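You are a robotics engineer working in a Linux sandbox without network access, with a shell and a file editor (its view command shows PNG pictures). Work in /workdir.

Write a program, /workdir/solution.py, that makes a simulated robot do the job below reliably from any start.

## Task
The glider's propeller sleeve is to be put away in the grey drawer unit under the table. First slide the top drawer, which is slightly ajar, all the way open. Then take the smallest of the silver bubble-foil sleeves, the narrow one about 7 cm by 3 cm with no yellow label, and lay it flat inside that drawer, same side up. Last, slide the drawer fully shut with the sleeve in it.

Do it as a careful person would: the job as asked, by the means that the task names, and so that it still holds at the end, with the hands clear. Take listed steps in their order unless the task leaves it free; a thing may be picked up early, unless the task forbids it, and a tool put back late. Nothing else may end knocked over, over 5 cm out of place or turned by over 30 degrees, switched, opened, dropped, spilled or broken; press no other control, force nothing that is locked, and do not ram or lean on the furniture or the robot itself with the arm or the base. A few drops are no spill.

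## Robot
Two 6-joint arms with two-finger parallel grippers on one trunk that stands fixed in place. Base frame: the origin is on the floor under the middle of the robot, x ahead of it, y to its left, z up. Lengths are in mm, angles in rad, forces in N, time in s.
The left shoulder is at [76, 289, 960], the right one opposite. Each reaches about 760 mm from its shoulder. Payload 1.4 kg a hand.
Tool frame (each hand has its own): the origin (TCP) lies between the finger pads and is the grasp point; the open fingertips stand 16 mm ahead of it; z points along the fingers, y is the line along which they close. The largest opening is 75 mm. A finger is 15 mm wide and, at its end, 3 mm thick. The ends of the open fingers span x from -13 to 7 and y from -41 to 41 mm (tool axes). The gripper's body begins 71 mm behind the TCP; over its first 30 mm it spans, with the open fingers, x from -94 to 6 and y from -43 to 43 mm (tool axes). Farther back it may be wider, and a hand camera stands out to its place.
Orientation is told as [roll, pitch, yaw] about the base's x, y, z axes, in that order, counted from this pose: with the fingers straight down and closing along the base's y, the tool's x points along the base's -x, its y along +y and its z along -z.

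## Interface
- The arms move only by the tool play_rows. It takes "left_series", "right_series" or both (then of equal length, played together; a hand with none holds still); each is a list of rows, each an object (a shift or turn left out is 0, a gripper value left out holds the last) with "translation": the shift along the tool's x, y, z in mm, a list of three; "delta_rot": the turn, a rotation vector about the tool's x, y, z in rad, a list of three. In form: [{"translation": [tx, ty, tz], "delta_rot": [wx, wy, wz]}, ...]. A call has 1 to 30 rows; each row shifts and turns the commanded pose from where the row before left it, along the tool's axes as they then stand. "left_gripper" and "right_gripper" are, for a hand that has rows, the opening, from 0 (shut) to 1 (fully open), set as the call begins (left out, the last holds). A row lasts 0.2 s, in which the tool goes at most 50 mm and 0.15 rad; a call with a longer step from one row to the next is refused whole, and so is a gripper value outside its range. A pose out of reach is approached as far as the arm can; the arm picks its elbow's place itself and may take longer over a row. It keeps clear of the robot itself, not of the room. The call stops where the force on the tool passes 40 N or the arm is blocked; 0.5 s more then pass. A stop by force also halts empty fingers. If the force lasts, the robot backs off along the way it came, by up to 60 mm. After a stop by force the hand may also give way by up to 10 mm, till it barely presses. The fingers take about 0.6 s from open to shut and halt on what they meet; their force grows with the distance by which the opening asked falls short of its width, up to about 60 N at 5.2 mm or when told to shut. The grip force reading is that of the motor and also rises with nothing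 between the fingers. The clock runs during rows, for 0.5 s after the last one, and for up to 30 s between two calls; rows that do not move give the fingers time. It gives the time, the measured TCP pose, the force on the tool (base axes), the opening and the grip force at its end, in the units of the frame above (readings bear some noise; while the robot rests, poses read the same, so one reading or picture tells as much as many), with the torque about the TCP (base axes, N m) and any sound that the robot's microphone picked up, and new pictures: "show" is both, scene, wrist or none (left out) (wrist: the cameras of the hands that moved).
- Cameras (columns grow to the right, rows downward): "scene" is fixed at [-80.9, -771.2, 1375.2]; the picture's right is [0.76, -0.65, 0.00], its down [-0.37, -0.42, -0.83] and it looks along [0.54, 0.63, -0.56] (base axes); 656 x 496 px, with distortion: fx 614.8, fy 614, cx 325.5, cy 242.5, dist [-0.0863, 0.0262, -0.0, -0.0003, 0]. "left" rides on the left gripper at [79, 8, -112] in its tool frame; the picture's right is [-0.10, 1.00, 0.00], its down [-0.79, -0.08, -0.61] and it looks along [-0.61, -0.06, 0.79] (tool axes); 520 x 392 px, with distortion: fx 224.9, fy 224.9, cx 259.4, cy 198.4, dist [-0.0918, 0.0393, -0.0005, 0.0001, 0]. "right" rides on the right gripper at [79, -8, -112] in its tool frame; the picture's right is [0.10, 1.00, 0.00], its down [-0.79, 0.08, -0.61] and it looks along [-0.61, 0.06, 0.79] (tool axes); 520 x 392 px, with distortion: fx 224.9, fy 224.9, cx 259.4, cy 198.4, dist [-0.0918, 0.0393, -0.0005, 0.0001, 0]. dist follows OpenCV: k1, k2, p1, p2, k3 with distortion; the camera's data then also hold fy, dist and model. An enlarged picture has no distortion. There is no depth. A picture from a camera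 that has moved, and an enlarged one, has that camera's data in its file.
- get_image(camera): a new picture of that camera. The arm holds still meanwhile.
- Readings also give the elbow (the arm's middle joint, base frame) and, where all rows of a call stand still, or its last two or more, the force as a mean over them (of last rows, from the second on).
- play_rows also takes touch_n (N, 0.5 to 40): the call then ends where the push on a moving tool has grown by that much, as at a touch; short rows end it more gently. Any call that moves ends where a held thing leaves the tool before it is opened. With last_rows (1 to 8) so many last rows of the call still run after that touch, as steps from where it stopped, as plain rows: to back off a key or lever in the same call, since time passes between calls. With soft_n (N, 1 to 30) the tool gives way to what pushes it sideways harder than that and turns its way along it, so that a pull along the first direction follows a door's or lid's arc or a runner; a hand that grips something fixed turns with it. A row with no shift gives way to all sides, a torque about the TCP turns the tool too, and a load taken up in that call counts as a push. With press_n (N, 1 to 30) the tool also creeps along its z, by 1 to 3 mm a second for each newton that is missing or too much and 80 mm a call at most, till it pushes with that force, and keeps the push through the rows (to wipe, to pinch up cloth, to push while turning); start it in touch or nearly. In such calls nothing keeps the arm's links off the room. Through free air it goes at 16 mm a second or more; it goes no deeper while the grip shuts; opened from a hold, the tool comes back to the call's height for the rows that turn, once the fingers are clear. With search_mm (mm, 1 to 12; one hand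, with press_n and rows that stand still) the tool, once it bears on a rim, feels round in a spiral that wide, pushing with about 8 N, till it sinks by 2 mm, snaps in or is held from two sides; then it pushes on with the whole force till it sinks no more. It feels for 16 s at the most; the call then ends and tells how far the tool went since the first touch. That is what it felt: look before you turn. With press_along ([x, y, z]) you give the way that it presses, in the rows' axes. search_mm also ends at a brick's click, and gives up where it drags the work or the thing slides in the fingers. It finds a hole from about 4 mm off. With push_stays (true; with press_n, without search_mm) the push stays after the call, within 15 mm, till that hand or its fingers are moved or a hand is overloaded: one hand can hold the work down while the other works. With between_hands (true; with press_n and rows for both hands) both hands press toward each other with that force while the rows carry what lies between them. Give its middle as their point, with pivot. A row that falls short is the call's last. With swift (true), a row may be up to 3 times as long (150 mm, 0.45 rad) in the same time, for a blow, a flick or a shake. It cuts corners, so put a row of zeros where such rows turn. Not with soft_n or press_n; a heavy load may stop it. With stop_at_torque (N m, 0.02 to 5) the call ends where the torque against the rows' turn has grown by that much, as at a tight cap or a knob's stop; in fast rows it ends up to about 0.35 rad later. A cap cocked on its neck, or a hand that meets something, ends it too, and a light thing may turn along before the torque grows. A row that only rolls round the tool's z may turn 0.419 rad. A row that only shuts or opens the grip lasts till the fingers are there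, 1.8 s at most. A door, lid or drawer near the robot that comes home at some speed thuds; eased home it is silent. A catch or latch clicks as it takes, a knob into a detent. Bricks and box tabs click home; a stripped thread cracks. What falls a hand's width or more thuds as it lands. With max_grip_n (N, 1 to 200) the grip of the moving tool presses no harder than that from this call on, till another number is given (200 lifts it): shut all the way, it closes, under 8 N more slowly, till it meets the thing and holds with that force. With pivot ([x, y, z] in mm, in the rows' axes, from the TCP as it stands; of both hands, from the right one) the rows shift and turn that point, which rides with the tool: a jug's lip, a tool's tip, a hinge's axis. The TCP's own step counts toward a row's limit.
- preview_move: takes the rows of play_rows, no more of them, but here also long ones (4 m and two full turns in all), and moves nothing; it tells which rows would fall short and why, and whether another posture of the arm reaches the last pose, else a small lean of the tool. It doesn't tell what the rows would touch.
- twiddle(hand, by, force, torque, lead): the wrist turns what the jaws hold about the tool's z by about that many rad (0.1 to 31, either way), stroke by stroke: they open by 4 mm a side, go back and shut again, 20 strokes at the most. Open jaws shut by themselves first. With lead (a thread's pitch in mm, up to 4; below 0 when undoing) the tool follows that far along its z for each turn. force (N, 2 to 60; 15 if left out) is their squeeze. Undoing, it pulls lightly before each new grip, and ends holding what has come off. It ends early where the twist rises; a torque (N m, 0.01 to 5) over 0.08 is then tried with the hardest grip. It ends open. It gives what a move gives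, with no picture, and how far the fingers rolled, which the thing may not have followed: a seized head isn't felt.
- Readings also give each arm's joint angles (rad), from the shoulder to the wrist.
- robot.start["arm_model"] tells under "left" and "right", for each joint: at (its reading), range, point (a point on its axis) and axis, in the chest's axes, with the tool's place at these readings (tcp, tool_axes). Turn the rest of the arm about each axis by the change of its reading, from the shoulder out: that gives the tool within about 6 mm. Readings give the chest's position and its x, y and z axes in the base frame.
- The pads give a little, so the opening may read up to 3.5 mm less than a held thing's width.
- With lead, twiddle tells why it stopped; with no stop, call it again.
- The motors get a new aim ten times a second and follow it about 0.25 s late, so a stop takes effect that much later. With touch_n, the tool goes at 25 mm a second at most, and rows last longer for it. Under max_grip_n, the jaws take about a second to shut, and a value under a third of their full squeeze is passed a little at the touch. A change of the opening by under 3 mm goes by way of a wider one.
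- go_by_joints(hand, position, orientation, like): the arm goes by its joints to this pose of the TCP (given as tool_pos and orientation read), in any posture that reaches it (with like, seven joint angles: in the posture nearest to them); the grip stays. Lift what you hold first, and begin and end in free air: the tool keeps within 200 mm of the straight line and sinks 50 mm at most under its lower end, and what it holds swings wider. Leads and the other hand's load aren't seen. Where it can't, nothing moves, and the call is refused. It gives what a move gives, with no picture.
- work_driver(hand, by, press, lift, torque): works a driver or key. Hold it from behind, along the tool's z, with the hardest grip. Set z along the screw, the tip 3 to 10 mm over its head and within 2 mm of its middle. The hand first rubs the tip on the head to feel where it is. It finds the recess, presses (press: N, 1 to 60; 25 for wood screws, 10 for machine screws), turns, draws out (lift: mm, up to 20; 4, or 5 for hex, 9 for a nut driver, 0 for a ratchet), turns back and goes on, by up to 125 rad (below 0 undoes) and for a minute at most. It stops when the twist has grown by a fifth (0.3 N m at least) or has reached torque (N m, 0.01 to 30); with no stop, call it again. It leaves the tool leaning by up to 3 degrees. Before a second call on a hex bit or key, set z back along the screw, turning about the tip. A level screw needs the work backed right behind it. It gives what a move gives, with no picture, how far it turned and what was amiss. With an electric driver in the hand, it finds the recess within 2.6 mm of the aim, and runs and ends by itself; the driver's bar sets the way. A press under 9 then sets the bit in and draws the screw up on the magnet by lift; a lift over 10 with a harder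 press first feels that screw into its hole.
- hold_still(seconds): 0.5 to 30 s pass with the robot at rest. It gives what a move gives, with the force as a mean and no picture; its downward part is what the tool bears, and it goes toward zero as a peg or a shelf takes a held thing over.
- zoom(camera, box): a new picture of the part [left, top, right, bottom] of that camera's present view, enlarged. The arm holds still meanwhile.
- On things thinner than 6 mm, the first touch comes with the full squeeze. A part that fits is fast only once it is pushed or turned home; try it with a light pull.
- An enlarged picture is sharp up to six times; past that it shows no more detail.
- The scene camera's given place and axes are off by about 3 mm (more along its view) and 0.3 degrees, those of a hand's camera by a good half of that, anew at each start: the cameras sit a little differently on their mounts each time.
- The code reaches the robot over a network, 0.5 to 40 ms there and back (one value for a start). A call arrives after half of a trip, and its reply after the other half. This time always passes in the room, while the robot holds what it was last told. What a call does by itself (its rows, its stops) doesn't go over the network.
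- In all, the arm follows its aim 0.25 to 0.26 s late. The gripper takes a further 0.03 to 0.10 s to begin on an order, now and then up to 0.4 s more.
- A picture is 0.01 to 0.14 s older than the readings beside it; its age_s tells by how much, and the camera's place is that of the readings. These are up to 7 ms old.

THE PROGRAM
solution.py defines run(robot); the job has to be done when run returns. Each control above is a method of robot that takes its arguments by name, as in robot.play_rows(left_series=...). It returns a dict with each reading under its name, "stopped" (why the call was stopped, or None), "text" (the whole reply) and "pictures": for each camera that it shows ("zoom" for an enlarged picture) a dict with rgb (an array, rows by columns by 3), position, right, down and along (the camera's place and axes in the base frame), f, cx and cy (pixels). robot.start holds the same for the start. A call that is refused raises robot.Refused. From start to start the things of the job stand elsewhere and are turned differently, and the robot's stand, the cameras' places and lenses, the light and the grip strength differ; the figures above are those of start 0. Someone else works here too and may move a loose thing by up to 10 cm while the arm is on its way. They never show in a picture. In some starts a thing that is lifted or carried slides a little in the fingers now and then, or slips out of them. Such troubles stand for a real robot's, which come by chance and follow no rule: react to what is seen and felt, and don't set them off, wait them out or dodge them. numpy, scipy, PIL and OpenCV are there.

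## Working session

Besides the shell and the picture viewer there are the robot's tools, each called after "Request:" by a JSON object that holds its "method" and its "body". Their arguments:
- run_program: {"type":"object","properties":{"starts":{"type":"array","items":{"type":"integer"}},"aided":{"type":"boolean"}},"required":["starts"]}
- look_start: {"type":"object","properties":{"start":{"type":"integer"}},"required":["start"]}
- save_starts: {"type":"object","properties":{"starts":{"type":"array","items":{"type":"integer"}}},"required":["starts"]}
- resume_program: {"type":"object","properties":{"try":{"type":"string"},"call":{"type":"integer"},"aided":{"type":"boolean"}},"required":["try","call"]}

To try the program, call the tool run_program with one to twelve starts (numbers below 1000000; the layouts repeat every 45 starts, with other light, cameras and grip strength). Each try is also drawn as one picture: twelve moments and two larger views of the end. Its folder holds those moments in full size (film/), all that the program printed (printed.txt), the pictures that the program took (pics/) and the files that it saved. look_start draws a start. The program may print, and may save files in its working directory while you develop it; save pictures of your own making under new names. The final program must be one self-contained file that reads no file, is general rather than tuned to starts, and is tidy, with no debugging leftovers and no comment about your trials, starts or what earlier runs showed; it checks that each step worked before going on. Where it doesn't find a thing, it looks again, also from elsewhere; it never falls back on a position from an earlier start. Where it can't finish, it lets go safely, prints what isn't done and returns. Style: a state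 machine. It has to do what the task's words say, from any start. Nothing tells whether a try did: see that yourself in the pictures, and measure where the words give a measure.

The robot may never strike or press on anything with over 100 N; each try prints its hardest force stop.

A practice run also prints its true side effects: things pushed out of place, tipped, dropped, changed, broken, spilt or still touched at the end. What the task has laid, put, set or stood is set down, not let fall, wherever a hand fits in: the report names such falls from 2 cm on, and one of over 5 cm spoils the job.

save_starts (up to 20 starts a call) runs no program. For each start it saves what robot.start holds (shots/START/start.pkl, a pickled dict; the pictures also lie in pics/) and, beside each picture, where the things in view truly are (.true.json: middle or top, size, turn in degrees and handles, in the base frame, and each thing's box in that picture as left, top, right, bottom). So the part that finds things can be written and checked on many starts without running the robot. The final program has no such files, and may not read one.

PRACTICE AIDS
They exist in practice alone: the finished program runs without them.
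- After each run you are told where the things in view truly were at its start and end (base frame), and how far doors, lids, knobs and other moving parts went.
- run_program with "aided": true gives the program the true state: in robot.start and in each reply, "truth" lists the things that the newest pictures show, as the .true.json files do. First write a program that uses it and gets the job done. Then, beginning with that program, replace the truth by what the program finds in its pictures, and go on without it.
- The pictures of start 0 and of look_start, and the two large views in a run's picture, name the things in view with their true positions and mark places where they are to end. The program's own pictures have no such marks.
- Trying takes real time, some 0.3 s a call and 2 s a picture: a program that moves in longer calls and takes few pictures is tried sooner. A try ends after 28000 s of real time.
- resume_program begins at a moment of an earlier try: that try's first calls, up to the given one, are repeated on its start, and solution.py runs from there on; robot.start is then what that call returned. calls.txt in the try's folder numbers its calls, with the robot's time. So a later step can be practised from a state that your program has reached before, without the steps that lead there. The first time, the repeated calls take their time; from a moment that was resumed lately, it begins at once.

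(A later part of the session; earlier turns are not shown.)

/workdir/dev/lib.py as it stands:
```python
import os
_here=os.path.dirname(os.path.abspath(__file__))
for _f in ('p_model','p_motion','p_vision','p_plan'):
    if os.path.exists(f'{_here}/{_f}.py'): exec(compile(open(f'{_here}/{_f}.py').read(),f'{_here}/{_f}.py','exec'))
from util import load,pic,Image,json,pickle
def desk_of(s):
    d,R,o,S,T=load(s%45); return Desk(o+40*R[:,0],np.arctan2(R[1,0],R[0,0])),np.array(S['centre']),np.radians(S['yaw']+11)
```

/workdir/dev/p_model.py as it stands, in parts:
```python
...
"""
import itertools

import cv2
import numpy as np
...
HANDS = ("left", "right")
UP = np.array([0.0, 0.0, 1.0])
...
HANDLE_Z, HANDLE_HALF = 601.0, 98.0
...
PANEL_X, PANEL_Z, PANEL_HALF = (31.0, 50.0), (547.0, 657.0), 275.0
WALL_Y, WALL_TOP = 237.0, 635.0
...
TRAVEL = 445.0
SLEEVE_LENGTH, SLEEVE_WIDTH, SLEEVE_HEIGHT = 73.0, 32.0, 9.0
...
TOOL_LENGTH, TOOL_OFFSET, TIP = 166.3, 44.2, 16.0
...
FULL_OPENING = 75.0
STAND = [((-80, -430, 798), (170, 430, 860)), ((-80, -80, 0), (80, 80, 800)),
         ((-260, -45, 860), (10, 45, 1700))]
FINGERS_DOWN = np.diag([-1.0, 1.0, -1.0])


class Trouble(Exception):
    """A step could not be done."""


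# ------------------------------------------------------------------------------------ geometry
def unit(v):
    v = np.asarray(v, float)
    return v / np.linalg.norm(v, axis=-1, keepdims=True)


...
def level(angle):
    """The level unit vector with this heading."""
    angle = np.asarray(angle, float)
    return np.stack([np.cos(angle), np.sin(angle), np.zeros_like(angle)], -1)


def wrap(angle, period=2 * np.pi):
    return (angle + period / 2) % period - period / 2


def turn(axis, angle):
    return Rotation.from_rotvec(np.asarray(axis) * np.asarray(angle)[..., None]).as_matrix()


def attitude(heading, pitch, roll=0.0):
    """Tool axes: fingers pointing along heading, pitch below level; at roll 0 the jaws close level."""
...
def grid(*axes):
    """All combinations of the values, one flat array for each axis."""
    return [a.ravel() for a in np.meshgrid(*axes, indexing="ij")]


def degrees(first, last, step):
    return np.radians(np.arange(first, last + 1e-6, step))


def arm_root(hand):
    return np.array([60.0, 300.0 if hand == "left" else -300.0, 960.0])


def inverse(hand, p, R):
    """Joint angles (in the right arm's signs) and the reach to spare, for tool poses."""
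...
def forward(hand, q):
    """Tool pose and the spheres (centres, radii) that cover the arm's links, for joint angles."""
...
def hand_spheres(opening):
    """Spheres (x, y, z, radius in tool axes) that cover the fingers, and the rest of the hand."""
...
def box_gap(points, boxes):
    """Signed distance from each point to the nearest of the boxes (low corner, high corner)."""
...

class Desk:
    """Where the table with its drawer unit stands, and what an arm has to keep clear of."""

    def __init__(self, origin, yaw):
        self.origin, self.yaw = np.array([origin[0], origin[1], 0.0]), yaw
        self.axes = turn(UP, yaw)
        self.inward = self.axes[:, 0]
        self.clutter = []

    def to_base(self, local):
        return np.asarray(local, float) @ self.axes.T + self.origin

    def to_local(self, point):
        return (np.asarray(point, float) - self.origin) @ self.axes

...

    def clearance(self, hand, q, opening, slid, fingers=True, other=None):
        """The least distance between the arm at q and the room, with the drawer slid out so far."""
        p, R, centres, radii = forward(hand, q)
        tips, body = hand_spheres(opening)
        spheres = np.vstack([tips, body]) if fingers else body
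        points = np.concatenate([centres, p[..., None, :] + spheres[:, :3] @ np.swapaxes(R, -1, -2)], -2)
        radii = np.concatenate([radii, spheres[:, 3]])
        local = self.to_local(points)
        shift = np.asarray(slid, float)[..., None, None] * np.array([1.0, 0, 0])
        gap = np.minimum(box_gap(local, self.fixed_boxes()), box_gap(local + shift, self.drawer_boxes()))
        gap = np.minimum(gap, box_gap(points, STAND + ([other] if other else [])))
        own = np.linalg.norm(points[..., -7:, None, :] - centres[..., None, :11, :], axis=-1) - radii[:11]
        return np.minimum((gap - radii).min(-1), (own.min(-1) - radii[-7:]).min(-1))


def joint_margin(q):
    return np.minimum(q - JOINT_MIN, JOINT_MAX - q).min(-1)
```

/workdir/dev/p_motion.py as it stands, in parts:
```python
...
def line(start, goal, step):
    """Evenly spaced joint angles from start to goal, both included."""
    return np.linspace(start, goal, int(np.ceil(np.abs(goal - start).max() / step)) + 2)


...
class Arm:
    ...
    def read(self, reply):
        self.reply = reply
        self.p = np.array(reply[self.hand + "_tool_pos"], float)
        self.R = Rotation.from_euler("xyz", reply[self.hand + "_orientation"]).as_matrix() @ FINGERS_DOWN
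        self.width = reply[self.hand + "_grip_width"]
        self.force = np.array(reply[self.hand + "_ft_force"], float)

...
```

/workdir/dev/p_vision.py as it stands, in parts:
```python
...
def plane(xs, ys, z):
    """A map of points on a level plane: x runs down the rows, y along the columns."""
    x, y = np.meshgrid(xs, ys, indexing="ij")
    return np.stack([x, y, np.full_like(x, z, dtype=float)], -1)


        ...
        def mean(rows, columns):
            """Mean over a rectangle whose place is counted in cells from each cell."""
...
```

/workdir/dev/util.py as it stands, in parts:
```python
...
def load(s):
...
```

View /workdir/start0/pics/000_scene.png

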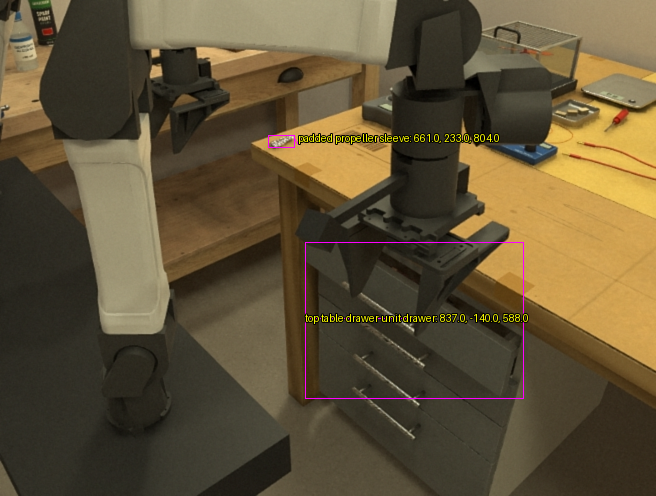

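```bash
cd /workdir/dev; cat > t_lay.py <<'E'
from lib import *
for s in range(45):
    D,c,yaw=desk_of(s); l=D.to_local(c); P=load(s)[0]['pictures']['scene']
    az=np.degrees(np.arctan2(c[1]-300,c[0]-60))
    print(f"{s:2d} yaw{np.degrees(D.yaw):4.0f} org {D.origin[:2]} open {D.to_base([-445,0,0])[:2]} sl {c[:2]} loc {l[:2]} ax {np.degrees(wrap(yaw,np.pi)):4.0f} az {az:4.0f} dL {np.hypot(c[0]-60,c[1]-300):.0f} dR {np.hypot(c[0]-60,c[1]+300):.0f} cam {P['position']}")
E
python3 t_lay.py; cat ../runs/007*/printed.txt | cut -c1-250 | tail -32
```

```text
 0 yaw   0 org [ 642. -140.] open [ 197. -140.] sl [661. 233.] loc [ 19. 373.] ax    4 az   -6 dL 605 dR 803 cam [ -80.9 -771.2 1375.2]
 1 yaw -45 org [ 496.3 -199.3] open [181.6 115.4] sl [ 723. -150.] loc [125.5 195.2] ax  -51 az  -34 dL 801 dR 680 cam [ 187.   627.1 1471.4]
 2 yaw   0 org [ 692. -190.] open [ 247. -190.] sl [769. 172.] loc [ 77. 362.] ax   66 az  -10 dL 720 dR 852 cam [  31.9  625.9 1407.9]
 3 yaw  45 org [659.3 249.3] open [344.6 -65.4] sl [555. 489.] loc [ 95.8 243.2] ax  -55 az   21 dL 530 dR 931 cam [ 838.9 -524.1 1567.4]
 4 yaw -45 org [ 496.3 -199.3] open [181.6 115.4] sl [744.  49.] loc [ -0.4 350.7] ax  -34 az  -20 dL 729 dR 768 cam [ 497.4  589.1 1567.4]
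 5 yaw   0 org [592. -90.] open [147. -90.] sl [684. 229.] loc [ 92. 319.] ax  -53 az   -6 dL 628 dR 818 cam [ 176.7 -660.2 1664.5]
 6 yaw -45 org [ 496.3 -270.3] open [181.6  44.4] sl [763. -16.] loc [  8.8 368.4] ax  -16 az  -24 dL 771 dR 758 cam [ 808.6  425.7 1712. ]
 7 yaw  45 org [553.3  72.3] open [ 238.6 -242.4] sl [489. 324.] loc [132.5 223.4] ax   71 az    3 dL 430 dR 757 cam [ 754.3 -806.1 1393.8]
 8 yaw   0 org [ 642. -140.] open [ 197. -140.] sl [704. 101.] loc [ 62. 241.] ax  -83 az  -17 dL 674 dR 759 cam [  29.2 -835.3 1421.1]
 9 yaw   0 org [592. -90.] open [147. -90.] sl [607. 190.] loc [ 15. 280.] ax  -23 az  -11 dL 558 dR 734 cam [ 345.1 -688.9 1705.5]
10 yaw  45 org [588.3 249.3] open [273.6 -65.4] sl [488. 492.] loc [100.7 242.5] ax  -62 az   24 dL 469 dR 900 cam [ 715.2 -349.8 1733.9]
11 yaw -45 org [ 496.3 -199.3] open [181.6 115.4] sl [637. -86.] loc [ 19.4 179.6] ax   54 az  -34 dL 694 dR 615 cam [ 622.4  563.5 1588.1]
12 yaw  45 org [588.3 249.3] open [273.6 -65.4] sl [452. 484.] loc [ 69.6 262.3] ax   42 az   25 dL 433 dR 877 cam [ 864.7 -532.3 1521.8]
13 yaw   0 org [642.  60.] open [197.  60.] sl [663. 337.] loc [ 21. 277.] ax  -29 az    4 dL 604 dR 877 cam [ 393.8 1025.2 1384.1]
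14 yaw  45 org [623.3 213.3] open [ 308.6 -101.4] sl [598. 327.] loc [62.5 98.3] ax  -59 az    3 dL 539 dR 826 cam [ 938.6 -555.4 1513.9]
15 yaw   0 org [ 692. -190.] open [ 247. -190.] sl [767. 171.] loc [ 75. 361.] ax  -39 az  -10 dL 719 dR 850 cam [ -23.6 -747.6 1969.3]
16 yaw   0 org [592. -90.] open [147. -90.] sl [613. 144.] loc [ 21. 234.] ax   51 az  -16 dL 575 dR 709 cam [ 115.5  908.3 1668.9]
17 yaw -45 org [ 567.3 -128.3] open [252.6 186.4] sl [731.   3.] loc [ 22.9 208.6] ax   57 az  -24 dL 734 dR 736 cam [ 914.6  563.3 1381.7]
18 yaw -45 org [ 496.3 -199.3] open [181.6 115.4] sl [ 573. -180.] loc [40.6 67.9] ax   -2 az  -43 dL 703 dR 527 cam [ 807.2  627.  1459.5]
19 yaw  45 org [553.3 213.3] open [ 238.6 -101.4] sl [380. 559.] loc [121.9 367. ] ax  -74 az   39 dL 412 dR 917 cam [ 762.9 -587.3 1509.6]
20 yaw -45 org [ 496.3 -199.3] open [181.6 115.4] sl [761.  18.] loc [ 33.5 340.8] ax   23 az  -22 dL 756 dR 770 cam [ 616.4  468.3 1665.9]
21 yaw   0 org [592. -90.] open [147. -90.] sl [698. 188.] loc [106. 278.] ax  -87 az  -10 dL 648 dR 803 cam [  87.8  742.  1443.1]
22 yaw   0 org [592. -90.] open [147. -90.] sl [616. 253.] loc [ 24. 343.] ax   15 az   -5 dL 558 dR 784 cam [ 229.  -857.1 1492.9]
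23 yaw   0 org [592. -90.] open [147. -90.] sl [590. 228.] loc [ -2. 318.] ax  -49 az   -8 dL 535 dR 748 cam [ 368.8 -814.7 1593.5]
24 yaw  45 org [623.3 213.3] open [ 308.6 -101.4] sl [404. 496.] loc [ 44.9 355. ] ax  -84 az   30 dL 396 dR 867 cam [ 849.6 -857.8 1736.9]
25 yaw  45 org [588.3 178.3] open [ 273.6 -136.4] sl [482. 501.] loc [153.  303.3] ax  -88 az   25 dL 467 dR 905 cam [1073.8 -906.9 1587.3]
26 yaw   0 org [ 592. -240.] open [ 147. -240.] sl [694.  29.] loc [102. 269.] ax   27 az  -23 dL 689 dR 714 cam [  227.8 -1000.1  1993.1]
27 yaw  45 org [659.3 249.3] open [344.6 -65.4] sl [459. 499.] loc [ 35.  318.2] ax   86 az   27 dL 446 dR 893 cam [ 888.2 -597.8 1441.1]
28 yaw   0 org [ 642. -140.] open [ 197. -140.] sl [698. 178.] loc [ 56. 318.] ax   15 az  -11 dL 650 dR 797 cam [ 141.5 -912.3 1403.6]
29 yaw  45 org [553.3  72.3] open [ 238.6 -242.4] sl [389. 393.] loc [110.6 342.9] ax   43 az   16 dL 342 dR 767 cam [ 632.7 -581.2 1680.1]
30 yaw  45 org [553.3  72.3] open [ 238.6 -242.4] sl [450. 268.] loc [ 65.4 211.4] ax  -63 az   -5 dL 391 dR 689 cam [ 839.  -752.4 1430.4]
31 yaw   0 org [642. -40.] open [197. -40.] sl [692. 256.] loc [ 50. 296.] ax  -21 az   -4 dL 634 dR 842 cam [ 134.9  564.1 1552.5]
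32 yaw   0 org [ 542. -140.] open [  97. -140.] sl [661.  63.] loc [119. 203.] ax  -53 az  -22 dL 646 dR 702 cam [ 223.5  671.2 1504.3]
33 yaw   0 org [592. -90.] open [147. -90.] sl [694.   6.] loc [102.  96.] ax    3 az  -25 dL 699 dR 704 cam [  96.7  715.5 1394.3]
34 yaw  45 org [588.3 178.3] open [ 273.6 -136.4] sl [388. 441.] loc [ 44.1 327.4] ax  -45 az   23 dL 357 dR 810 cam [1078.2 -572.3 1368.9]
35 yaw -45 org [ 496.3 -199.3] open [181.6 115.4] sl [735. -21.] loc [ 42.7 294.9] ax   25 az  -25 dL 747 dR 730 cam [ 855.5  482.3 1538.1]
36 yaw   0 org [592. -90.] open [147. -90.] sl [717. 113.] loc [125. 203.] ax   46 az  -16 dL 683 dR 776 cam [ 362.7  676.1 1582. ]
37 yaw   0 org [642. -40.] open [197. -40.] sl [665.  17.] loc [23. 57.] ax  -29 az  -25 dL 668 dR 683 cam [  14.5 -657.3 1502.3]
38 yaw  45 org [588.3 249.3] open [273.6 -65.4] sl [403. 581.] loc [103.5 365.6] ax  -48 az   39 dL 443 dR 945 cam [ 346.  -677.3 1934.1]
39 yaw   0 org [592. -90.] open [147. -90.] sl [699. 144.] loc [107. 234.] ax  -32 az  -14 dL 658 dR 778 cam [ 109.2 -896.5 1389.7]
40 yaw  45 org [588.3 249.3] open [273.6 -65.4] sl [410. 557.] loc [ 91.5 343.7] ax   76 az   36 dL 434 dR 926 cam [ 620.4 -351.1 1747.6]
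41 yaw   0 org [592. -90.] open [147. -90.] sl [680. 166.] loc [ 88. 256.] ax  -86 az  -12 dL 634 dR 776 cam [ 197.4 -828.1 1528.3]
42 yaw  45 org [553.3  72.3] open [ 238.6 -242.4] sl [416. 396.] loc [131.8 326. ] ax   76 az   15 dL 369 dR 782 cam [ 556.7 -567.7 1705.8]
43 yaw   0 org [592. -90.] open [147. -90.] sl [671. 155.] loc [ 79. 245.] ax   18 az  -13 dL 628 dR 762 cam [  42.9 -869.1 1921.5]
44 yaw  45 org [553.3 143.3] open [ 238.6 -171.4] sl [541. 405.] loc [176.4 193.7] ax   51 az   12 dL 492 dR 853 cam [ 374.  -648.1 1567.6]
[0.07 0.4  1.96 0.5  0.49 2.12] 179.3624660409369
goj t=6.8 p=[ 402.5 -200.9  899.5] err=[ 2.5 -0.9 -0.5] rot=[-0.2 -0.1 -0.1] F=[2.9, 1.6, 2.0] w=38.0 gf=0.0 q=[0.32 0.1  2.07 0.48 1.73 0.28] stop=None []
goj t=8.2 p=[ 528.6 -140.9  670.9] err=[-2.7 -0.9 -0.8] rot=[ 0.3  0.7 -0.1] F=[-2.3, -1.7, 2.5] w=38.0 gf=0.0 q=[ 0.52  1.11  1.85 -0.53  1.92 -1.18] stop=None []
still t=9.0 p=[ 528.5 -140.8  670.8] err=[-2.8 -0.8 -0.9] rot=[0.3 0.7 0. ] F=[-1.3, -1.3, 1.3] w=38.0 gf=0.2 q=[ 0.52  1.11  1.85 -0.53  1.92 -1.18] stop=None []
mv t=11.5 p=[ 601.  -138.3  609.7] err=[1.8 1.7 5.9] rot=[ 0.3 -0.7 -0.5] F=[-4.6, -1.8, 4.2] w=38.0 gf=0.0 q=[ 0.45  1.45  1.35 -0.41  1.89 -1.23] stop=None []
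[40.0]
still t=13.8 p=[ 595.7 -139.5  603.4] err=[-3.5  0.5 -0.4] rot=[ 0.4  1.  -0.4] F=[0.1, 1.4, 2.7] w=12.3 gf=29.0 q=[ 0.45  1.45  1.36 -0.38  1.88 -1.22] stop=None []
mv t=16.8 p=[ 428.3 -138.4  603.3] err=[ 9.1  1.6 -0.5] rot=[ 2.5 -1.5 -0.7] F=[4.7, -0.6, -0.8] w=11.8 gf=26.7 q=[ 0.68  1.31  2.08 -0.95  2.03 -1.03] stop=None []
[203.9]
still t=17.7 p=[ 420.8 -140.8  599.9] err=[ 1.6 -0.8 -3.9] rot=[ 0.9  0.1 -0.4] F=[0.3, -0.2, -2.7] w=29.8 gf=0.1 q=[ 0.69  1.31  2.09 -0.91  2.03 -1.03] stop=None []
mv t=18.4 p=[ 398.5 -141.4  620.6] err=[ 0.5 -1.4 -4.4] rot=[-0.   0.4  0.1] F=[0.9, -0.1, -5.8] w=29.8 gf=0.2 q=[ 0.74  1.22  2.21 -0.92  2.06 -1.  ] stop=None []
mv t=19.6 p=[ 399.5 -139.7  741.5] err=[ 1.5  0.3 -3.5] rot=[-0.   0.4  0.1] F=[2.8, 1.2, -6.0] w=29.8 gf=0.2 q=[ 0.74  0.7   2.41 -0.59  2.06 -0.99] stop=None []
mv t=21.6 p=[ 502.2 -138.4  746.6] err=[0.2 1.6 6.6] rot=[-0.2 -0.7 -0.2] F=[-3.4, -0.7, 1.2] w=0.0 gf=40.2 q=[ 0.44  1.08  1.13  0.93  1.58 -1.13] stop=None []
mv t=22.4 p=[ 501.5 -138.7  746.6] err=[-0.5  1.3 96.6] rot=[-0.4 -0.2 -0.2] F=[-3.6, -1.1, -0.1] w=0.0 gf=40.8 q=[ 0.44  1.09  1.11  0.94  1.58 -1.13] stop=stopped in row 1 (right hand): the force on the tool changed by as much as was asked; the com
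mv t=23.8 p=[ 454.9 -143.6  741.1] err=[ 0.4 -4.9 -5.5] rot=[-0.5  0.7  0.2] F=[6.0, 2.8, -0.8] w=0.0 gf=40.6 q=[ 0.46  0.99  1.33  0.9   1.54 -1.11] stop=None []
[204.0]
mv t=25.2 p=[ 407.1 -145.4  743. ] err=[-0.4 -6.7 -3.6] rot=[-0.2  0.8  0.2] F=[-1.5, -2.7, 0.0] w=0.0 gf=40.5 q=[ 0.49  0.9   1.53  0.86  1.5  -1.09] stop=None []
[204.0]
mv t=26.6 p=[ 360.3 -143.6  742. ] err=[-0.2 -4.9 -4.6] rot=[-0.2  0.7  0.3] F=[5.5, 1.6, -3.1] w=0.0 gf=40.7 q=[ 0.54  0.82  1.69  0.82  1.46 -1.05] stop=None []
[204.0]
mv t=27.9 p=[ 313.2 -143.4  742.9] err=[-0.3 -4.7 -3.7] rot=[-0.4  0.5  0.3] F=[5.9, 2.2, -4.3] w=0.0 gf=40.6 q=[ 0.59  0.76  1.84  0.79  1.42 -1.  ] stop=None []
[204.0]
mv t=29.3 p=[ 266.5 -144.4  743.1] err=[ 0.  -5.7 -3.5] rot=[-0.2  0.5  0.1] F=[-0.9, -1.1, -0.2] w=0.0 gf=40.6 q=[ 0.65  0.7   1.98  0.76  1.36 -0.95] stop=None []
[204.0]
mv t=30.8 p=[ 218.8 -143.8  744.2] err=[-0.7 -5.1 -2.4] rot=[-0.1  0.5  0.3] F=[-1.4, -0.3, 0.9] w=0.0 gf=40.8 q=[ 0.72  0.65  2.1   0.72  1.29 -0.9 ] stop=None []
[204.0]
still t=31.9 p=[ 218.6 -143.5  744.3] err=[-0.9 -4.8 -2.3] rot=[-0.1  0.5  0.3] F=[1.1, 0.8, -1.0] w=0.0 gf=40.5 q=[ 0.72  0.65  2.1   0.72  1.29 -0.9 ] stop=None []
mv t=32.9 p=[ 246.7 -141.4  770.7] err=[-2.8 -2.7 -5.9] rot=[ 0.2  1.1 -0.1] F=[-1.7, -0.5, -1.7] w=0.0 gf=40.1 q=[ 0.67  0.64  1.98  0.88  1.3  -0.95] stop=None []
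mv t=34.0 p=[ 298.2 -141.5  849.5] err=[-1.3 -2.8 -7.1] rot=[ 0.2  1.2 -0.1] F=[-1.6, -0.3, -1.5] w=0.0 gf=41.0 q=[ 0.58  0.6   1.66  1.26  1.33 -1.03] stop=None []
mv t=37.6 p=[ 421.6 -140.7  793.1] err=[ 1.6 -0.7  3.1] rot=[ 1.  -0.1  0.6] F=[3.8, 0.8, -0.1] w=74.8 gf=0.0 q=[0.34 1.11 0.97 1.34 1.46 0.31] stop=None []
mv t=38.6 p=[ 418.8 -142.5  840.8] err=[-1.2 -2.5 -9.2] rot=[0.5 1.4 0.5] F=[-5.2, -2.4, -2.6] w=74.8 gf=0.3 q=[0.33 1.07 0.86 1.51 1.46 0.3 ] stop=None []
[{'name': 'top table drawer unit drawer', 'centre': [673.0, -140.0, 588.0], 'handles': [[438.0, -140.0, 601.0]], 'moves': 'slides', 'axis': [-1.0, 0.0, 0.0], 'now': 204.0, 'shut_open': [0.0, 445.0]}, {'name': 'padded propeller sleeve', 'centre': [661
```

```bash
cd /workdir/dev; cat > p_plan.py <<'E'


# ------------------------------------------------------------------------------------ planning

def room_for(desk, hand, p, R, opening, slid, fingers=False):
    """The arm's clearance at tool poses, counting little reach to spare as little room too."""
    q, slack = inverse(hand, p, np.broadcast_to(R, p.shape + (3,)))
    reached = (slack > 3) & (joint_margin(q) > 0.06)
    room = np.full(reached.shape, -100.0)
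    room[reached] = desk.clearance(hand, q[reached], opening, np.broadcast_to(slid, room.shape)[reached], fingers)
    return np.minimum(room, 9 + slack)


def drawer_holds(kind):
    """Ways to take the shut drawer, in the desk frame: TCP, tool axes, cost; and the opening."""
    if kind == "handle":
        y, pitch, roll, swing = grid([-40, 0, 40], degrees(35, 65, 10), degrees(-90, 90, 180), degrees(-30, 30, 15))
        R = attitude(0.0, pitch, roll) @ turn([0, 1, 0], swing)
        p = np.stack([0 * y, y, 0 * y + HANDLE_Z], -1)
        return p, R, 0.3 * np.abs(y) + 50 * np.abs(swing) + 60 * np.abs(pitch - 1), 36.0
    if kind == "wall":
        x, y, heading, pitch = grid(np.arange(105, 490, 25.0), [-WALL_Y, WALL_Y], [0, np.pi], degrees(60, 120, 10))
        p = np.stack([x, y, 0 * x + WALL_TOP - 12], -1)
        return p, attitude(heading, pitch), 30 + 30 * np.abs(pitch - np.pi / 2), 66.0
    y, heading, pitch = grid([-210, -160, 160, 210], degrees(-30, 30, 15), degrees(25, 65, 10))
    R = attitude(heading, pitch)
    p = np.stack([0 * y + PANEL_X[0] - 4, y, 0 * y + HANDLE_Z + 5], -1) - TIP * R[..., 2]
    return p, R, 30 * np.abs(heading) + 30 * np.abs(pitch - 0.7), 0.0


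def plan_stroke(desk, slid, goal, kinds, busy_hand):
    """The hold that moves the drawer farthest from slid toward goal (both: how far it is out)."""
    way = np.sign(goal - slid) if abs(goal - slid) > 1 else np.sign(goal - TRAVEL / 2)
    stations = np.r_[np.arange(slid, goal, 20 * way), goal, goal + 15 * way]
    best = None
    for kind, hand in itertools.product(kinds, HANDS):
        p, R, cost, opening = drawer_holds(kind)
        p, R = desk.to_base(p), desk.axes @ R
        back = -STAND_OFF * (desk.inward + 0 * p if kind == "panel" else R[..., 2])
        if kind == "panel":
            back = 0.5 * back
        start = p - slid * desk.inward
        room = np.minimum(room_for(desk, hand, start, R, opening, slid),
                          room_for(desk, hand, start + back, R, opening, slid))
        for k in np.flatnonzero(room > 12):
            along = p[k] - stations[:, None] * desk.inward
            rooms = np.minimum.accumulate(room_for(desk, hand, along, R[k], opening, stations))
            can_end = (rooms > 12) & (room_for(desk, hand, along + back[k], R[k], opening, stations) > 12)
            last = bool(can_end[-2] and rooms[-1] > 6) and (kind == "panel" or goal > 0)
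            ends = np.flatnonzero(can_end & (np.abs(stations - goal) > 50))
            if not last and len(ends) < 3:
                continue
            end = -2 if last else ends[-1]
            score = (abs(stations[end] - slid) + 100 * last - cost[k] + 3 * min(room[k], rooms[end], 35)
                     + 20 * (hand == busy_hand))
            if best is None or score > best.score:
                best = Stroke(score, kind, hand, start[k], R[k], back[k], opening, stations[end], last)
    if best is None:
        raise Trouble("no hold on the drawer is in reach")
    return best


def resting(point, R):
    """The TCP at which the fingertips stand on the level surface at this point."""
    lowest = np.minimum(-6 * R[..., 2, 0], 7 * R[..., 2, 0])
    return point - TIP * R[..., 2] - lowest[..., None] * UP


def plan_grasp(desk, centre, axis, slid):
    """The best grasp across the sleeve, or None. Jaws that close askew turn it into line."""
    skew, flip, pitch, off = grid(degrees(-48, 48, 6), [0, np.pi], degrees(14, 110, 4), [-16, -8, 0, 8, 16])
    heading = axis + flip + skew
    R = attitude(heading, pitch)
    ahead = 9 * np.cos(pitch)[:, None] * level(heading)
    p = resting(centre - SLEEVE_HEIGHT / 2 * UP + off[:, None] * level(axis) + ahead, R)
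    cost = (35 * np.abs(skew) + 50 * skew ** 2 + 0.8 * np.abs(off) + 10 * np.abs(pitch - 1.4)
            + 50 * np.maximum(0.95 - pitch, 0))
    best = None
    for hand in HANDS:
        room = room_for(desk, hand, p, R, FULL_OPENING, slid)
        clear = room > 11
        room[clear] = np.minimum(room[clear], room_for(desk, hand, p[clear] + LIFT * UP, R[clear], FULL_OPENING, slid))
        score = np.where(room > 11, 1.5 * np.minimum(room, 28) - cost, -np.inf)
        k = score.argmax()
        if np.isfinite(score[k]) and (best is None or score[k] > best.score):
            best = Grasp(score[k], hand, p[k], R[k], heading[k], pitch[k], skew[k], off[k])
    return best
E
python3 - <<'E'
import re
s=open('/workdir/dev/p_model.py').read()
s=s.replace("import itertools\n","import itertools\nfrom collections import Counter, namedtuple\n")
s=s.replace('''FINGERS_DOWN = np.diag([-1.0, 1.0, -1.0])
''','''FINGERS_DOWN = np.diag([-1.0, 1.0, -1.0])
PARKED = np.array([0.0, -0.6, 2.3, 1.2, 1.57, 0.0])
STAND_OFF, LIFT = 70.0, 42.0

Stroke = namedtuple("Stroke", "score kind hand p R back opening end last")
Grasp = namedtuple("Grasp", "score hand p R heading pitch skew off")
''')
s=s.replace("def clearance(self, hand, q, opening, slid, fingers=True, other=None):","def clearance(self, hand, q, opening, slid, fingers=True):")
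s=s.replace("gap = np.minimum(gap, box_gap(points, STAND + ([other] if other else [])))","gap = np.minimum(gap, box_gap(points, STAND + [parked_box(hand)]))")
s=s.replace('''class Desk:''','''def parked_box(hand):
    """The space that the other arm takes up while it is parked."""
    y = -arm_root(hand)[1]
    return (-130, y - 62, 940), (292, y + 62, 1300)


class Desk:''')
open('/workdir/dev/p_model.py','w').write(s)
E
cat > t_plan.py <<'E'
from lib import *
import time,sys
p,R,c,r=forward('right',PARKED); print(p,R,c)
seen=set()
for s in range(45):
    D,c,yaw=desk_of(s); key=tuple(np.round(D.origin))
    if key in seen: continue
    seen.add(key); t=time.time(); out=f'{s:2d} '
    hand=None
    for goal,kinds in ((445,('handle','wall')),(0,('panel','wall'))):
        slid=40 if goal else 445
        if not goal: hand='left'
        for i in range(5):
            try: k=plan_stroke(D,slid,goal,kinds,hand)
            except Trouble as e: out+=' FAIL'; break
            l=D.to_local(k.p)+[slid,0,0]; z=D.axes.T@k.R[:,2]
            out+=f" {k.kind[0]}{k.hand[0]}({l[0]:.0f},{l[1]:.0f},p{np.degrees(np.arctan2(-z[2],z[0])):.0f},s{np.degrees(np.arcsin(z[1])):.0f})>{k.end:.0f}"
            slid=k.end; hand=k.hand
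            if k.last: break
        out+=' ||'
    print(out,round(time.time()-t,1))
for s in range(45):
    D,c,yaw=desk_of(s); g=plan_grasp(D,c,yaw,445)
    print(s,None if g is None else f'{g.hand[0]} sc{g.score:.0f} p{np.degrees(g.pitch):.0f} k{np.degrees(g.skew):.0f} o{g.off}',end=' | ' if s%5<4 else '\n')
E
python3 t_plan.py
```

```text
[ 196.1 -300.1  962.2] [[-1.   0.   0.2]
 [ 0.   1.  -0. ]
 [-0.2 -0.  -1. ]] [[  50.2 -300.  1003.6]
 [  27.8 -300.  1036.3]
 [   5.5 -300.  1068.9]
 [ -16.9 -300.  1101.6]
 [ -39.3 -300.  1134.3]
 [ -12.8 -300.  1231.1]
 [  23.7 -300.  1226.3]
 [  60.1 -300.  1221.6]
 [  96.6 -300.  1216.9]
 [ 133.  -300.  1212.1]
 [ -69.1 -300.  1177.9]
 [ -61.3 -300.  1237.4]
 [ 181.6 -300.  1205.8]
 [ 190.  -300.  1171.8]
 [ 252.6 -300.  1147.4]]
 0  hr(0,0,p55,s0)>260 wr(130,-237,p60,s0)>445 || wl(130,237,p60,s0)>225 pl(14,160,p35,s0)>65 FAIL || 1.2
 1  hr(0,-0,p55,s0)>300 wl(130,237,p70,s0)>445 || pl(13,214,p26,s-14)>65 FAIL || 0.8
 2  hr(0,0,p55,s0)>300 wr(105,-237,p80,s0)>445 || wl(105,237,p60,s0)>205 pl(12,210,p25,s0)>65 FAIL || 1.1
 3  hl(0,0,p55,s-15)>445 || pr(14,-160,p35,s0)>205 pl(14,160,p35,s0)>65 FAIL || 0.7
 5  hr(0,40,p55,s0)>220 wr(105,-237,p60,s0)>380 wr(155,-237,p90,s0)>445 || wl(230,237,p60,s0)>325 pl(21,157,p68,s12)>125 pl(14,160,p35,s0)>65 FAIL || 1.4
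 6  hr(-0,40,p55,s0)>340 wl(105,237,p80,s0)>445 || pl(14,217,p28,s-27)>105 pl(12,160,p25,s-0)>65 FAIL || 0.7
 7  hr(-0,-40,p35,s15)>445 || pr(14,-160,p35,s0)>65 FAIL || 0.8
10  hl(0,0,p55,s-0)>380 wl(280,237,p60,s-0)>445 || pr(16,-160,p45,s0)>165 pl(14,160,p35,s0)>65 FAIL || 1.0
13  hl(0,0,p55,s0)>260 wl(130,237,p60,s0)>445 || wl(130,237,p60,s0)>225 pr(14,-160,p35,s0)>65 FAIL || 1.2
14  hl(0,0,p65,s-15)>445 || pr(14,-160,p35,s0)>145 pl(14,160,p35,s0)>65 FAIL || 0.7
17  hl(-0,40,p35,s-15)>445 || pl(14,160,p35,s-0)>65 FAIL || 0.8
19  hl(0,0,p55,s-0)>360 wr(130,-237,p70,s-0)>445 || pr(14,-210,p35,s0)>105 pl(14,160,p35,s0)>65 FAIL || 0.8
25  hl(0,0,p55,s-15)>360 wl(255,237,p60,s-0)>445 || pr(14,-160,p35,s0)>105 pl(14,160,p35,s0)>65 FAIL || 0.9
26  hr(0,0,p55,s0)>200 wr(105,-237,p60,s0)>380 wr(105,-237,p90,s0)>445 || wr(105,-237,p70,s0)>225 pr(14,-217,p28,s27)>65 FAIL || 1.4
31  hr(0,-40,p55,s0)>260 wr(130,-237,p60,s0)>445 || wl(130,237,p60,s0)>225 pl(14,160,p35,s0)>65 FAIL || 1.2
32  hr(0,0,p55,s0)>160 hr(0,0,p65,s0)>200 wr(105,237,p60,s0)>340 wr(230,-237,p60,s0)>445 || wl(230,237,p60,s0)>325 wl(105,237,p60,s0)>205 pl(18,160,p55,s0)>105 pl(14,160,p35,s0)>65 FAIL || 1.6
44  hr(-0,-40,p35,s15)>445 || pr(12,-210,p25,s0)>65 FAIL || 0.8
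0 l sc37 p54 k0 o0 | 1 None | 2 l sc-78 p18 k-48 o0 | 3 l sc33 p54 k6 o0 | 4 l sc-3 p22 k0 o-8
5 l sc9 p46 k18 o0 | 6 l sc-38 p14 k0 o16 | 7 l sc42 p82 k0 o0 | 8 l sc-50 p38 k42 o0 | 9 l sc39 p62 k0 o0
10 l sc42 p82 k0 o0 | 11 r sc27 p50 k-6 o0 | 12 l sc42 p82 k0 o0 | 13 l sc33 p50 k0 o0 | 14 l sc38 p58 k0 o0
15 l sc-11 p26 k12 o-8 | 16 l sc19 p46 k-12 o0 | 17 r sc-81 p18 k-48 o0 | 18 r sc40 p70 k0 o0 | 19 l sc42 p82 k0 o0
20 l sc-63 p14 k-30 o-8 | 21 l sc-49 p42 k42 o0 | 22 l sc39 p62 k0 o0 | 23 l sc40 p66 k0 o0 | 24 l sc42 p82 k0 o0
25 l sc42 p82 k0 o0 | 26 r sc-21 p34 k-12 o-16 | 27 l sc42 p82 k0 o0 | 28 l sc20 p42 k0 o0 | 29 l sc42 p82 k0 o0
30 l sc42 p82 k0 o0 | 31 l sc29 p46 k0 o0 | 32 l sc8 p46 k12 o8 | 33 l sc-6 p30 k0 o-16 | 34 l sc42 p82 k0 o0
35 r sc-40 p22 k-24 o-8 | 36 None | 37 l sc20 p38 k0 o0 | 38 l sc42 p82 k0 o0 | 39 l sc12 p46 k6 o-16
40 l sc42 p82 k0 o0 | 41 l sc-39 p42 k36 o0 | 42 l sc42 p82 k0 o0 | 43 l sc24 p42 k0 o0 | 44 l sc42 p78 k0 o0
```

```bash
cd /workdir/dev; cat > /tmp/t.py <<'E'
import sys; sys.path.insert(0,'/workdir/dev')
from lib import *
for s in (0,2,3,7,32):
  D,c,yaw=desk_of(s)
  p,R,cost,op=drawer_holds('panel'); P,RR=D.to_base(p),D.axes@R
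  for hand in HANDS:
    for sl in (0,-15):
        r=room_for(D,hand,P-sl*D.inward,RR,0,sl); q,slack=inverse(hand,P-sl*D.inward,RR); k=r.argmax()
        print(s,hand,sl,r.max().round(1),slack.max().round(1),p[k],R[k][:,2],slack[k].round(),(r>12).sum())
E
python3 /tmp/t.py
```

```text
0 left 0 -2.8 49.8 [ 12.5 210.  612.8] [ 0.9  0.  -0.4] 40.0 0
0 left -15 -17.8 37.3 [ 12.5 210.  612.8] [ 0.9  0.  -0.4] 28.0 0
0 right 0 -2.8 87.9 [  12.5 -210.   612.8] [ 0.9  0.  -0.4] 86.0 0
0 right -15 -17.8 74.7 [  12.5 -210.   612.8] [ 0.9  0.  -0.4] 72.0 0
2 left 0 -100.0 -9.8 [ 14.4 167.3 612.8] [ 0.8 -0.5 -0.4] -28.0 0
2 left -15 -100.0 -22.7 [ 14.4 167.3 612.8] [ 0.8 -0.5 -0.4] -41.0 0
2 right 0 -2.8 41.2 [  12.5 -210.   612.8] [ 0.9  0.  -0.4] 35.0 0
2 right -15 -17.8 27.7 [  12.5 -210.   612.8] [ 0.9  0.  -0.4] 21.0 0
3 left 0 -2.8 191.7 [ 12.5 210.  612.8] [ 0.9  0.  -0.4] 170.0 0
3 left -15 -17.8 181.7 [ 12.5 210.  612.8] [ 0.9  0.  -0.4] 161.0 0
3 right 0 -124.5 -133.5 [ 13.  156.2 612.8] [ 0.9  0.2 -0.4] -133.0 0
3 right -15 -138.6 -147.6 [ 13.  156.2 612.8] [ 0.9  0.2 -0.4] -148.0 0
7 left 0 -2.8 268.1 [ 12.5 210.  612.8] [ 0.9  0.  -0.4] 209.0 0
7 left -15 -17.8 263.2 [ 12.5 160.  612.8] [ 0.9  0.  -0.4] 165.0 0
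7 right 0 -2.8 56.3 [ 12.5 210.  612.8] [ 0.9  0.  -0.4] 47.0 0
7 right -15 -17.8 43.0 [ 12.5 210.  612.8] [ 0.9  0.  -0.4] 34.0 0
32 left 0 -2.8 130.6 [ 12.5 160.  612.8] [ 0.9  0.  -0.4] 92.0 0
32 left -15 -17.8 118.7 [ 12.5 210.  612.8] [ 0.9  0.  -0.4] 106.0 0
32 right 0 -2.8 172.2 [ 12.5 210.  612.8] [ 0.9  0.  -0.4] 38.0 0
32 right -15 -17.8 160.1 [  12.5 -160.   612.8] [ 0.9  0.  -0.4] 160.0 0
```

```bash
cd /workdir/dev; python3 - <<'E'
s=open('/workdir/dev/p_plan.py').read()
s=s.replace('''    y, heading, pitch = grid([-210, -160, 160, 210], degrees(-30, 30, 15), degrees(25, 65, 10))
    R = attitude(heading, pitch)
''','''    y, heading, pitch, roll = grid([-210, -160, 160, 210], degrees(-30, 30, 15), degrees(25, 65, 10),
                                   degrees(-90, 90, 45))
    R = attitude(heading, pitch, roll)
''')
s=s.replace("30 * np.abs(heading) + 30 * np.abs(pitch - 0.7), 0.0","60 * np.abs(heading) + 30 * np.abs(pitch - 0.6), 0.0")
open('/workdir/dev/p_plan.py','w').write(s)
E
python3 t_plan.py | sed -n '18,35p'
```

```text
 0  hr(0,0,p55,s0)>260 wr(130,-237,p60,s0)>445 || wl(130,237,p60,s0)>225 pl(12,210,p25,s0)>0 || 2.2
 1  hr(0,-0,p55,s0)>300 wl(130,237,p70,s0)>445 || pl(16,210,p45,s-0)>65 pr(12,-160,p25,s-0)>0 || 1.5
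 2  hr(0,0,p55,s0)>300 wr(105,-237,p80,s0)>445 || pr(14,-217,p28,s27)>65 pr(12,-210,p25,s0)>0 || 1.3
 3  hl(0,0,p55,s-15)>445 || pl(20,158,p66,s6)>85 pl(12,160,p25,s0)>0 || 1.2
 5  hr(0,40,p55,s0)>220 wr(105,-237,p60,s0)>380 wr(155,-237,p90,s0)>445 || wl(230,237,p60,s0)>325 pl(21,157,p68,s12)>125 pl(12,160,p25,s0)>0 || 2.5
 6  hr(-0,40,p55,s0)>340 wl(105,237,p80,s0)>445 || pl(16,210,p45,s-0)>85 pr(12,-160,p25,s-0)>0 || 1.2
 7  hr(-0,-40,p35,s15)>445 || pr(14,-160,p35,s0)>65 pr(12,-160,p25,s0)>0 || 1.7
10  hl(0,0,p55,s-0)>380 wl(280,237,p60,s-0)>445 || pr(14,-160,p35,s0)>145 pl(12,160,p25,s0)>0 || 1.7
13  hl(0,0,p55,s0)>260 wl(130,237,p60,s0)>445 || wl(130,237,p60,s0)>225 pr(12,-160,p25,s0)>0 || 2.3
14  hl(0,0,p65,s-15)>445 || pr(12,-210,p25,s0)>145 pl(12,210,p25,s0)>0 || 1.6
17  hl(-0,40,p35,s-15)>445 || pl(14,160,p35,s-0)>65 pr(12,-160,p25,s-0)>0 || 1.6
19  hl(0,0,p55,s-0)>360 wr(130,-237,p70,s-0)>445 || pr(14,-210,p35,s0)>105 pl(12,160,p25,s0)>0 || 1.7
25  hl(0,0,p55,s-15)>360 wl(255,237,p60,s-0)>445 || pr(14,-160,p35,s0)>105 pl(12,210,p25,s0)>0 || 1.9
26  hr(0,0,p55,s0)>200 wr(105,-237,p60,s0)>380 wr(105,-237,p90,s0)>445 || pr(13,-214,p26,s14)>65 pr(12,160,p25,s0)>0 || 2.7
31  hr(0,-40,p55,s0)>260 wr(130,-237,p60,s0)>445 || wl(130,237,p60,s0)>225 pl(12,160,p25,s0)>0 || 2.4
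32  hr(0,0,p55,s0)>160 hr(0,0,p65,s0)>200 wr(105,237,p60,s0)>340 wr(230,-237,p60,s0)>445 || pr(14,-217,p28,s27)>285 pr(21,163,p68,s-12)>125 pr(12,160,p25,s0)>0 || 2.5
44  hr(-0,-40,p35,s15)>445 || pr(12,-210,p25,s0)>65 pl(12,210,p25,s0)>0 || 1.6
0 l sc37 p54 k0 o0 | 1 None | 2 l sc-78 p18 k-48 o0 | 3 l sc33 p54 k6 o0 | 4 l sc-3 p22 k0 o-8
```

```bash
cd /workdir/dev; cat > /tmp/t.py <<'E'
import sys; sys.path.insert(0,'/workdir/dev')
from lib import *
L=[];Rr=[];O=[]
for s in range(65):
    d=load(s)[0]; L.append(d['left_tool_pos']); Rr.append(d['right_tool_pos']); O.append(d['left_orientation']+d['right_orientation'])
L=np.array(L);Rr=np.array(Rr);O=np.array(O)
print(L.min(0),L.max(0),Rr.min(0),Rr.max(0),O.min(0)*57,O.max(0)*57, np.linalg.norm(L-Rr,axis=1).min())
print(np.c_[L,Rr][::6])
# occlusion of the work zone by candidate park poses
def hidden(cam,pts,qs):
    h=np.zeros(len(pts),bool)
    for hand,q in qs.items():
        p,R,c,r=forward(hand,q); t,b=hand_spheres(75); sp=np.vstack([t,b]); c=np.vstack([c,p+sp[:,:3]@R.T]); r=np.r_[r,sp[:,3]+10]+8
        d=unit(pts-cam); w=c-cam; t=d@w.T; dist=np.sqrt(np.maximum((w*w).sum(1)-t*t,0)); h|=(dist<r).any(1)
    return h
for name,qq in dict(a=[0,-0.6,2.3,1.2,1.57,0],b=[0,-1.0,2.3,1.5,1.57,0],c=[1.3,-0.6,2.3,1.2,1.57,0],d=[-1.3,-0.6,2.3,1.2,1.57,0],e=[0,-0.8,2.5,1.4,1.57,0]).items():
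    out=[]
    for s in range(65):
        D,c,yaw=desk_of(s); cam=load(s)[0]['pictures']['scene']['position']
        pts=D.to_base(plane(np.arange(-32,200,10.),np.arange(0,430,10.),800).reshape(-1,3))
        q=np.array(qq); qs={'left':q,'right':q*[-1,1,1,1,1,1]}
        out.append(hidden(cam,pts,qs).mean())
    print(name,forward('left',q)[0],[(s,round(o,2)) for s,o in enumerate(out) if o>0])
E
python3 /tmp/t.py
```

```text
[225.3  28.4 963.7] [ 357.2  498.8 1026.8] [ 217.8 -505.2  962.6] [ 356.8   47.5 1025.3] [-0.7 -0.6 -0.6 -0.7 -0.5 -0.6] [0.8 0.8 0.2 0.8 0.7 0.7] 205.41630899225115
[[ 320.4   89.8  965.9  250.6 -472.6 1018.8]
 [ 269.8   45.7  965.4  294.5 -261.8  964.7]
 [ 297.1  412.7 1000.2  270.7   19.3  965.7]
 [ 272.8   28.4  965.9  317.7 -233.5  965.2]
 [ 294.9  314.2 1018.4  272.7   17.6  964.8]
 [ 344.   195.8  965.2  319.1  -99.6  965.2]
 [ 251.   105.8 1018.7  310.  -122.4  995.8]
 [ 331.7  214.6  965.   271.   -41.8  965. ]
 [ 289.6  302.1  964.6  272.7    0.4  965.7]
 [ 260.5   81.4  990.1  300.1 -144.9  965.2]
 [ 265.1   68.6  965.2  321.8 -227.7 1019.8]]
a [196.1 299.9 962.2] [(0, np.float64(0.17)), (2, np.float64(0.02)), (38, np.float64(0.0)), (61, np.float64(0.03))]
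b [116.6 299.9 985. ] []
c [ 96.5 431.1 962.2] []
d [ 96.3 168.8 962.2] []
e [107.1 299.9 930.2] [(0, np.float64(0.02))]
```

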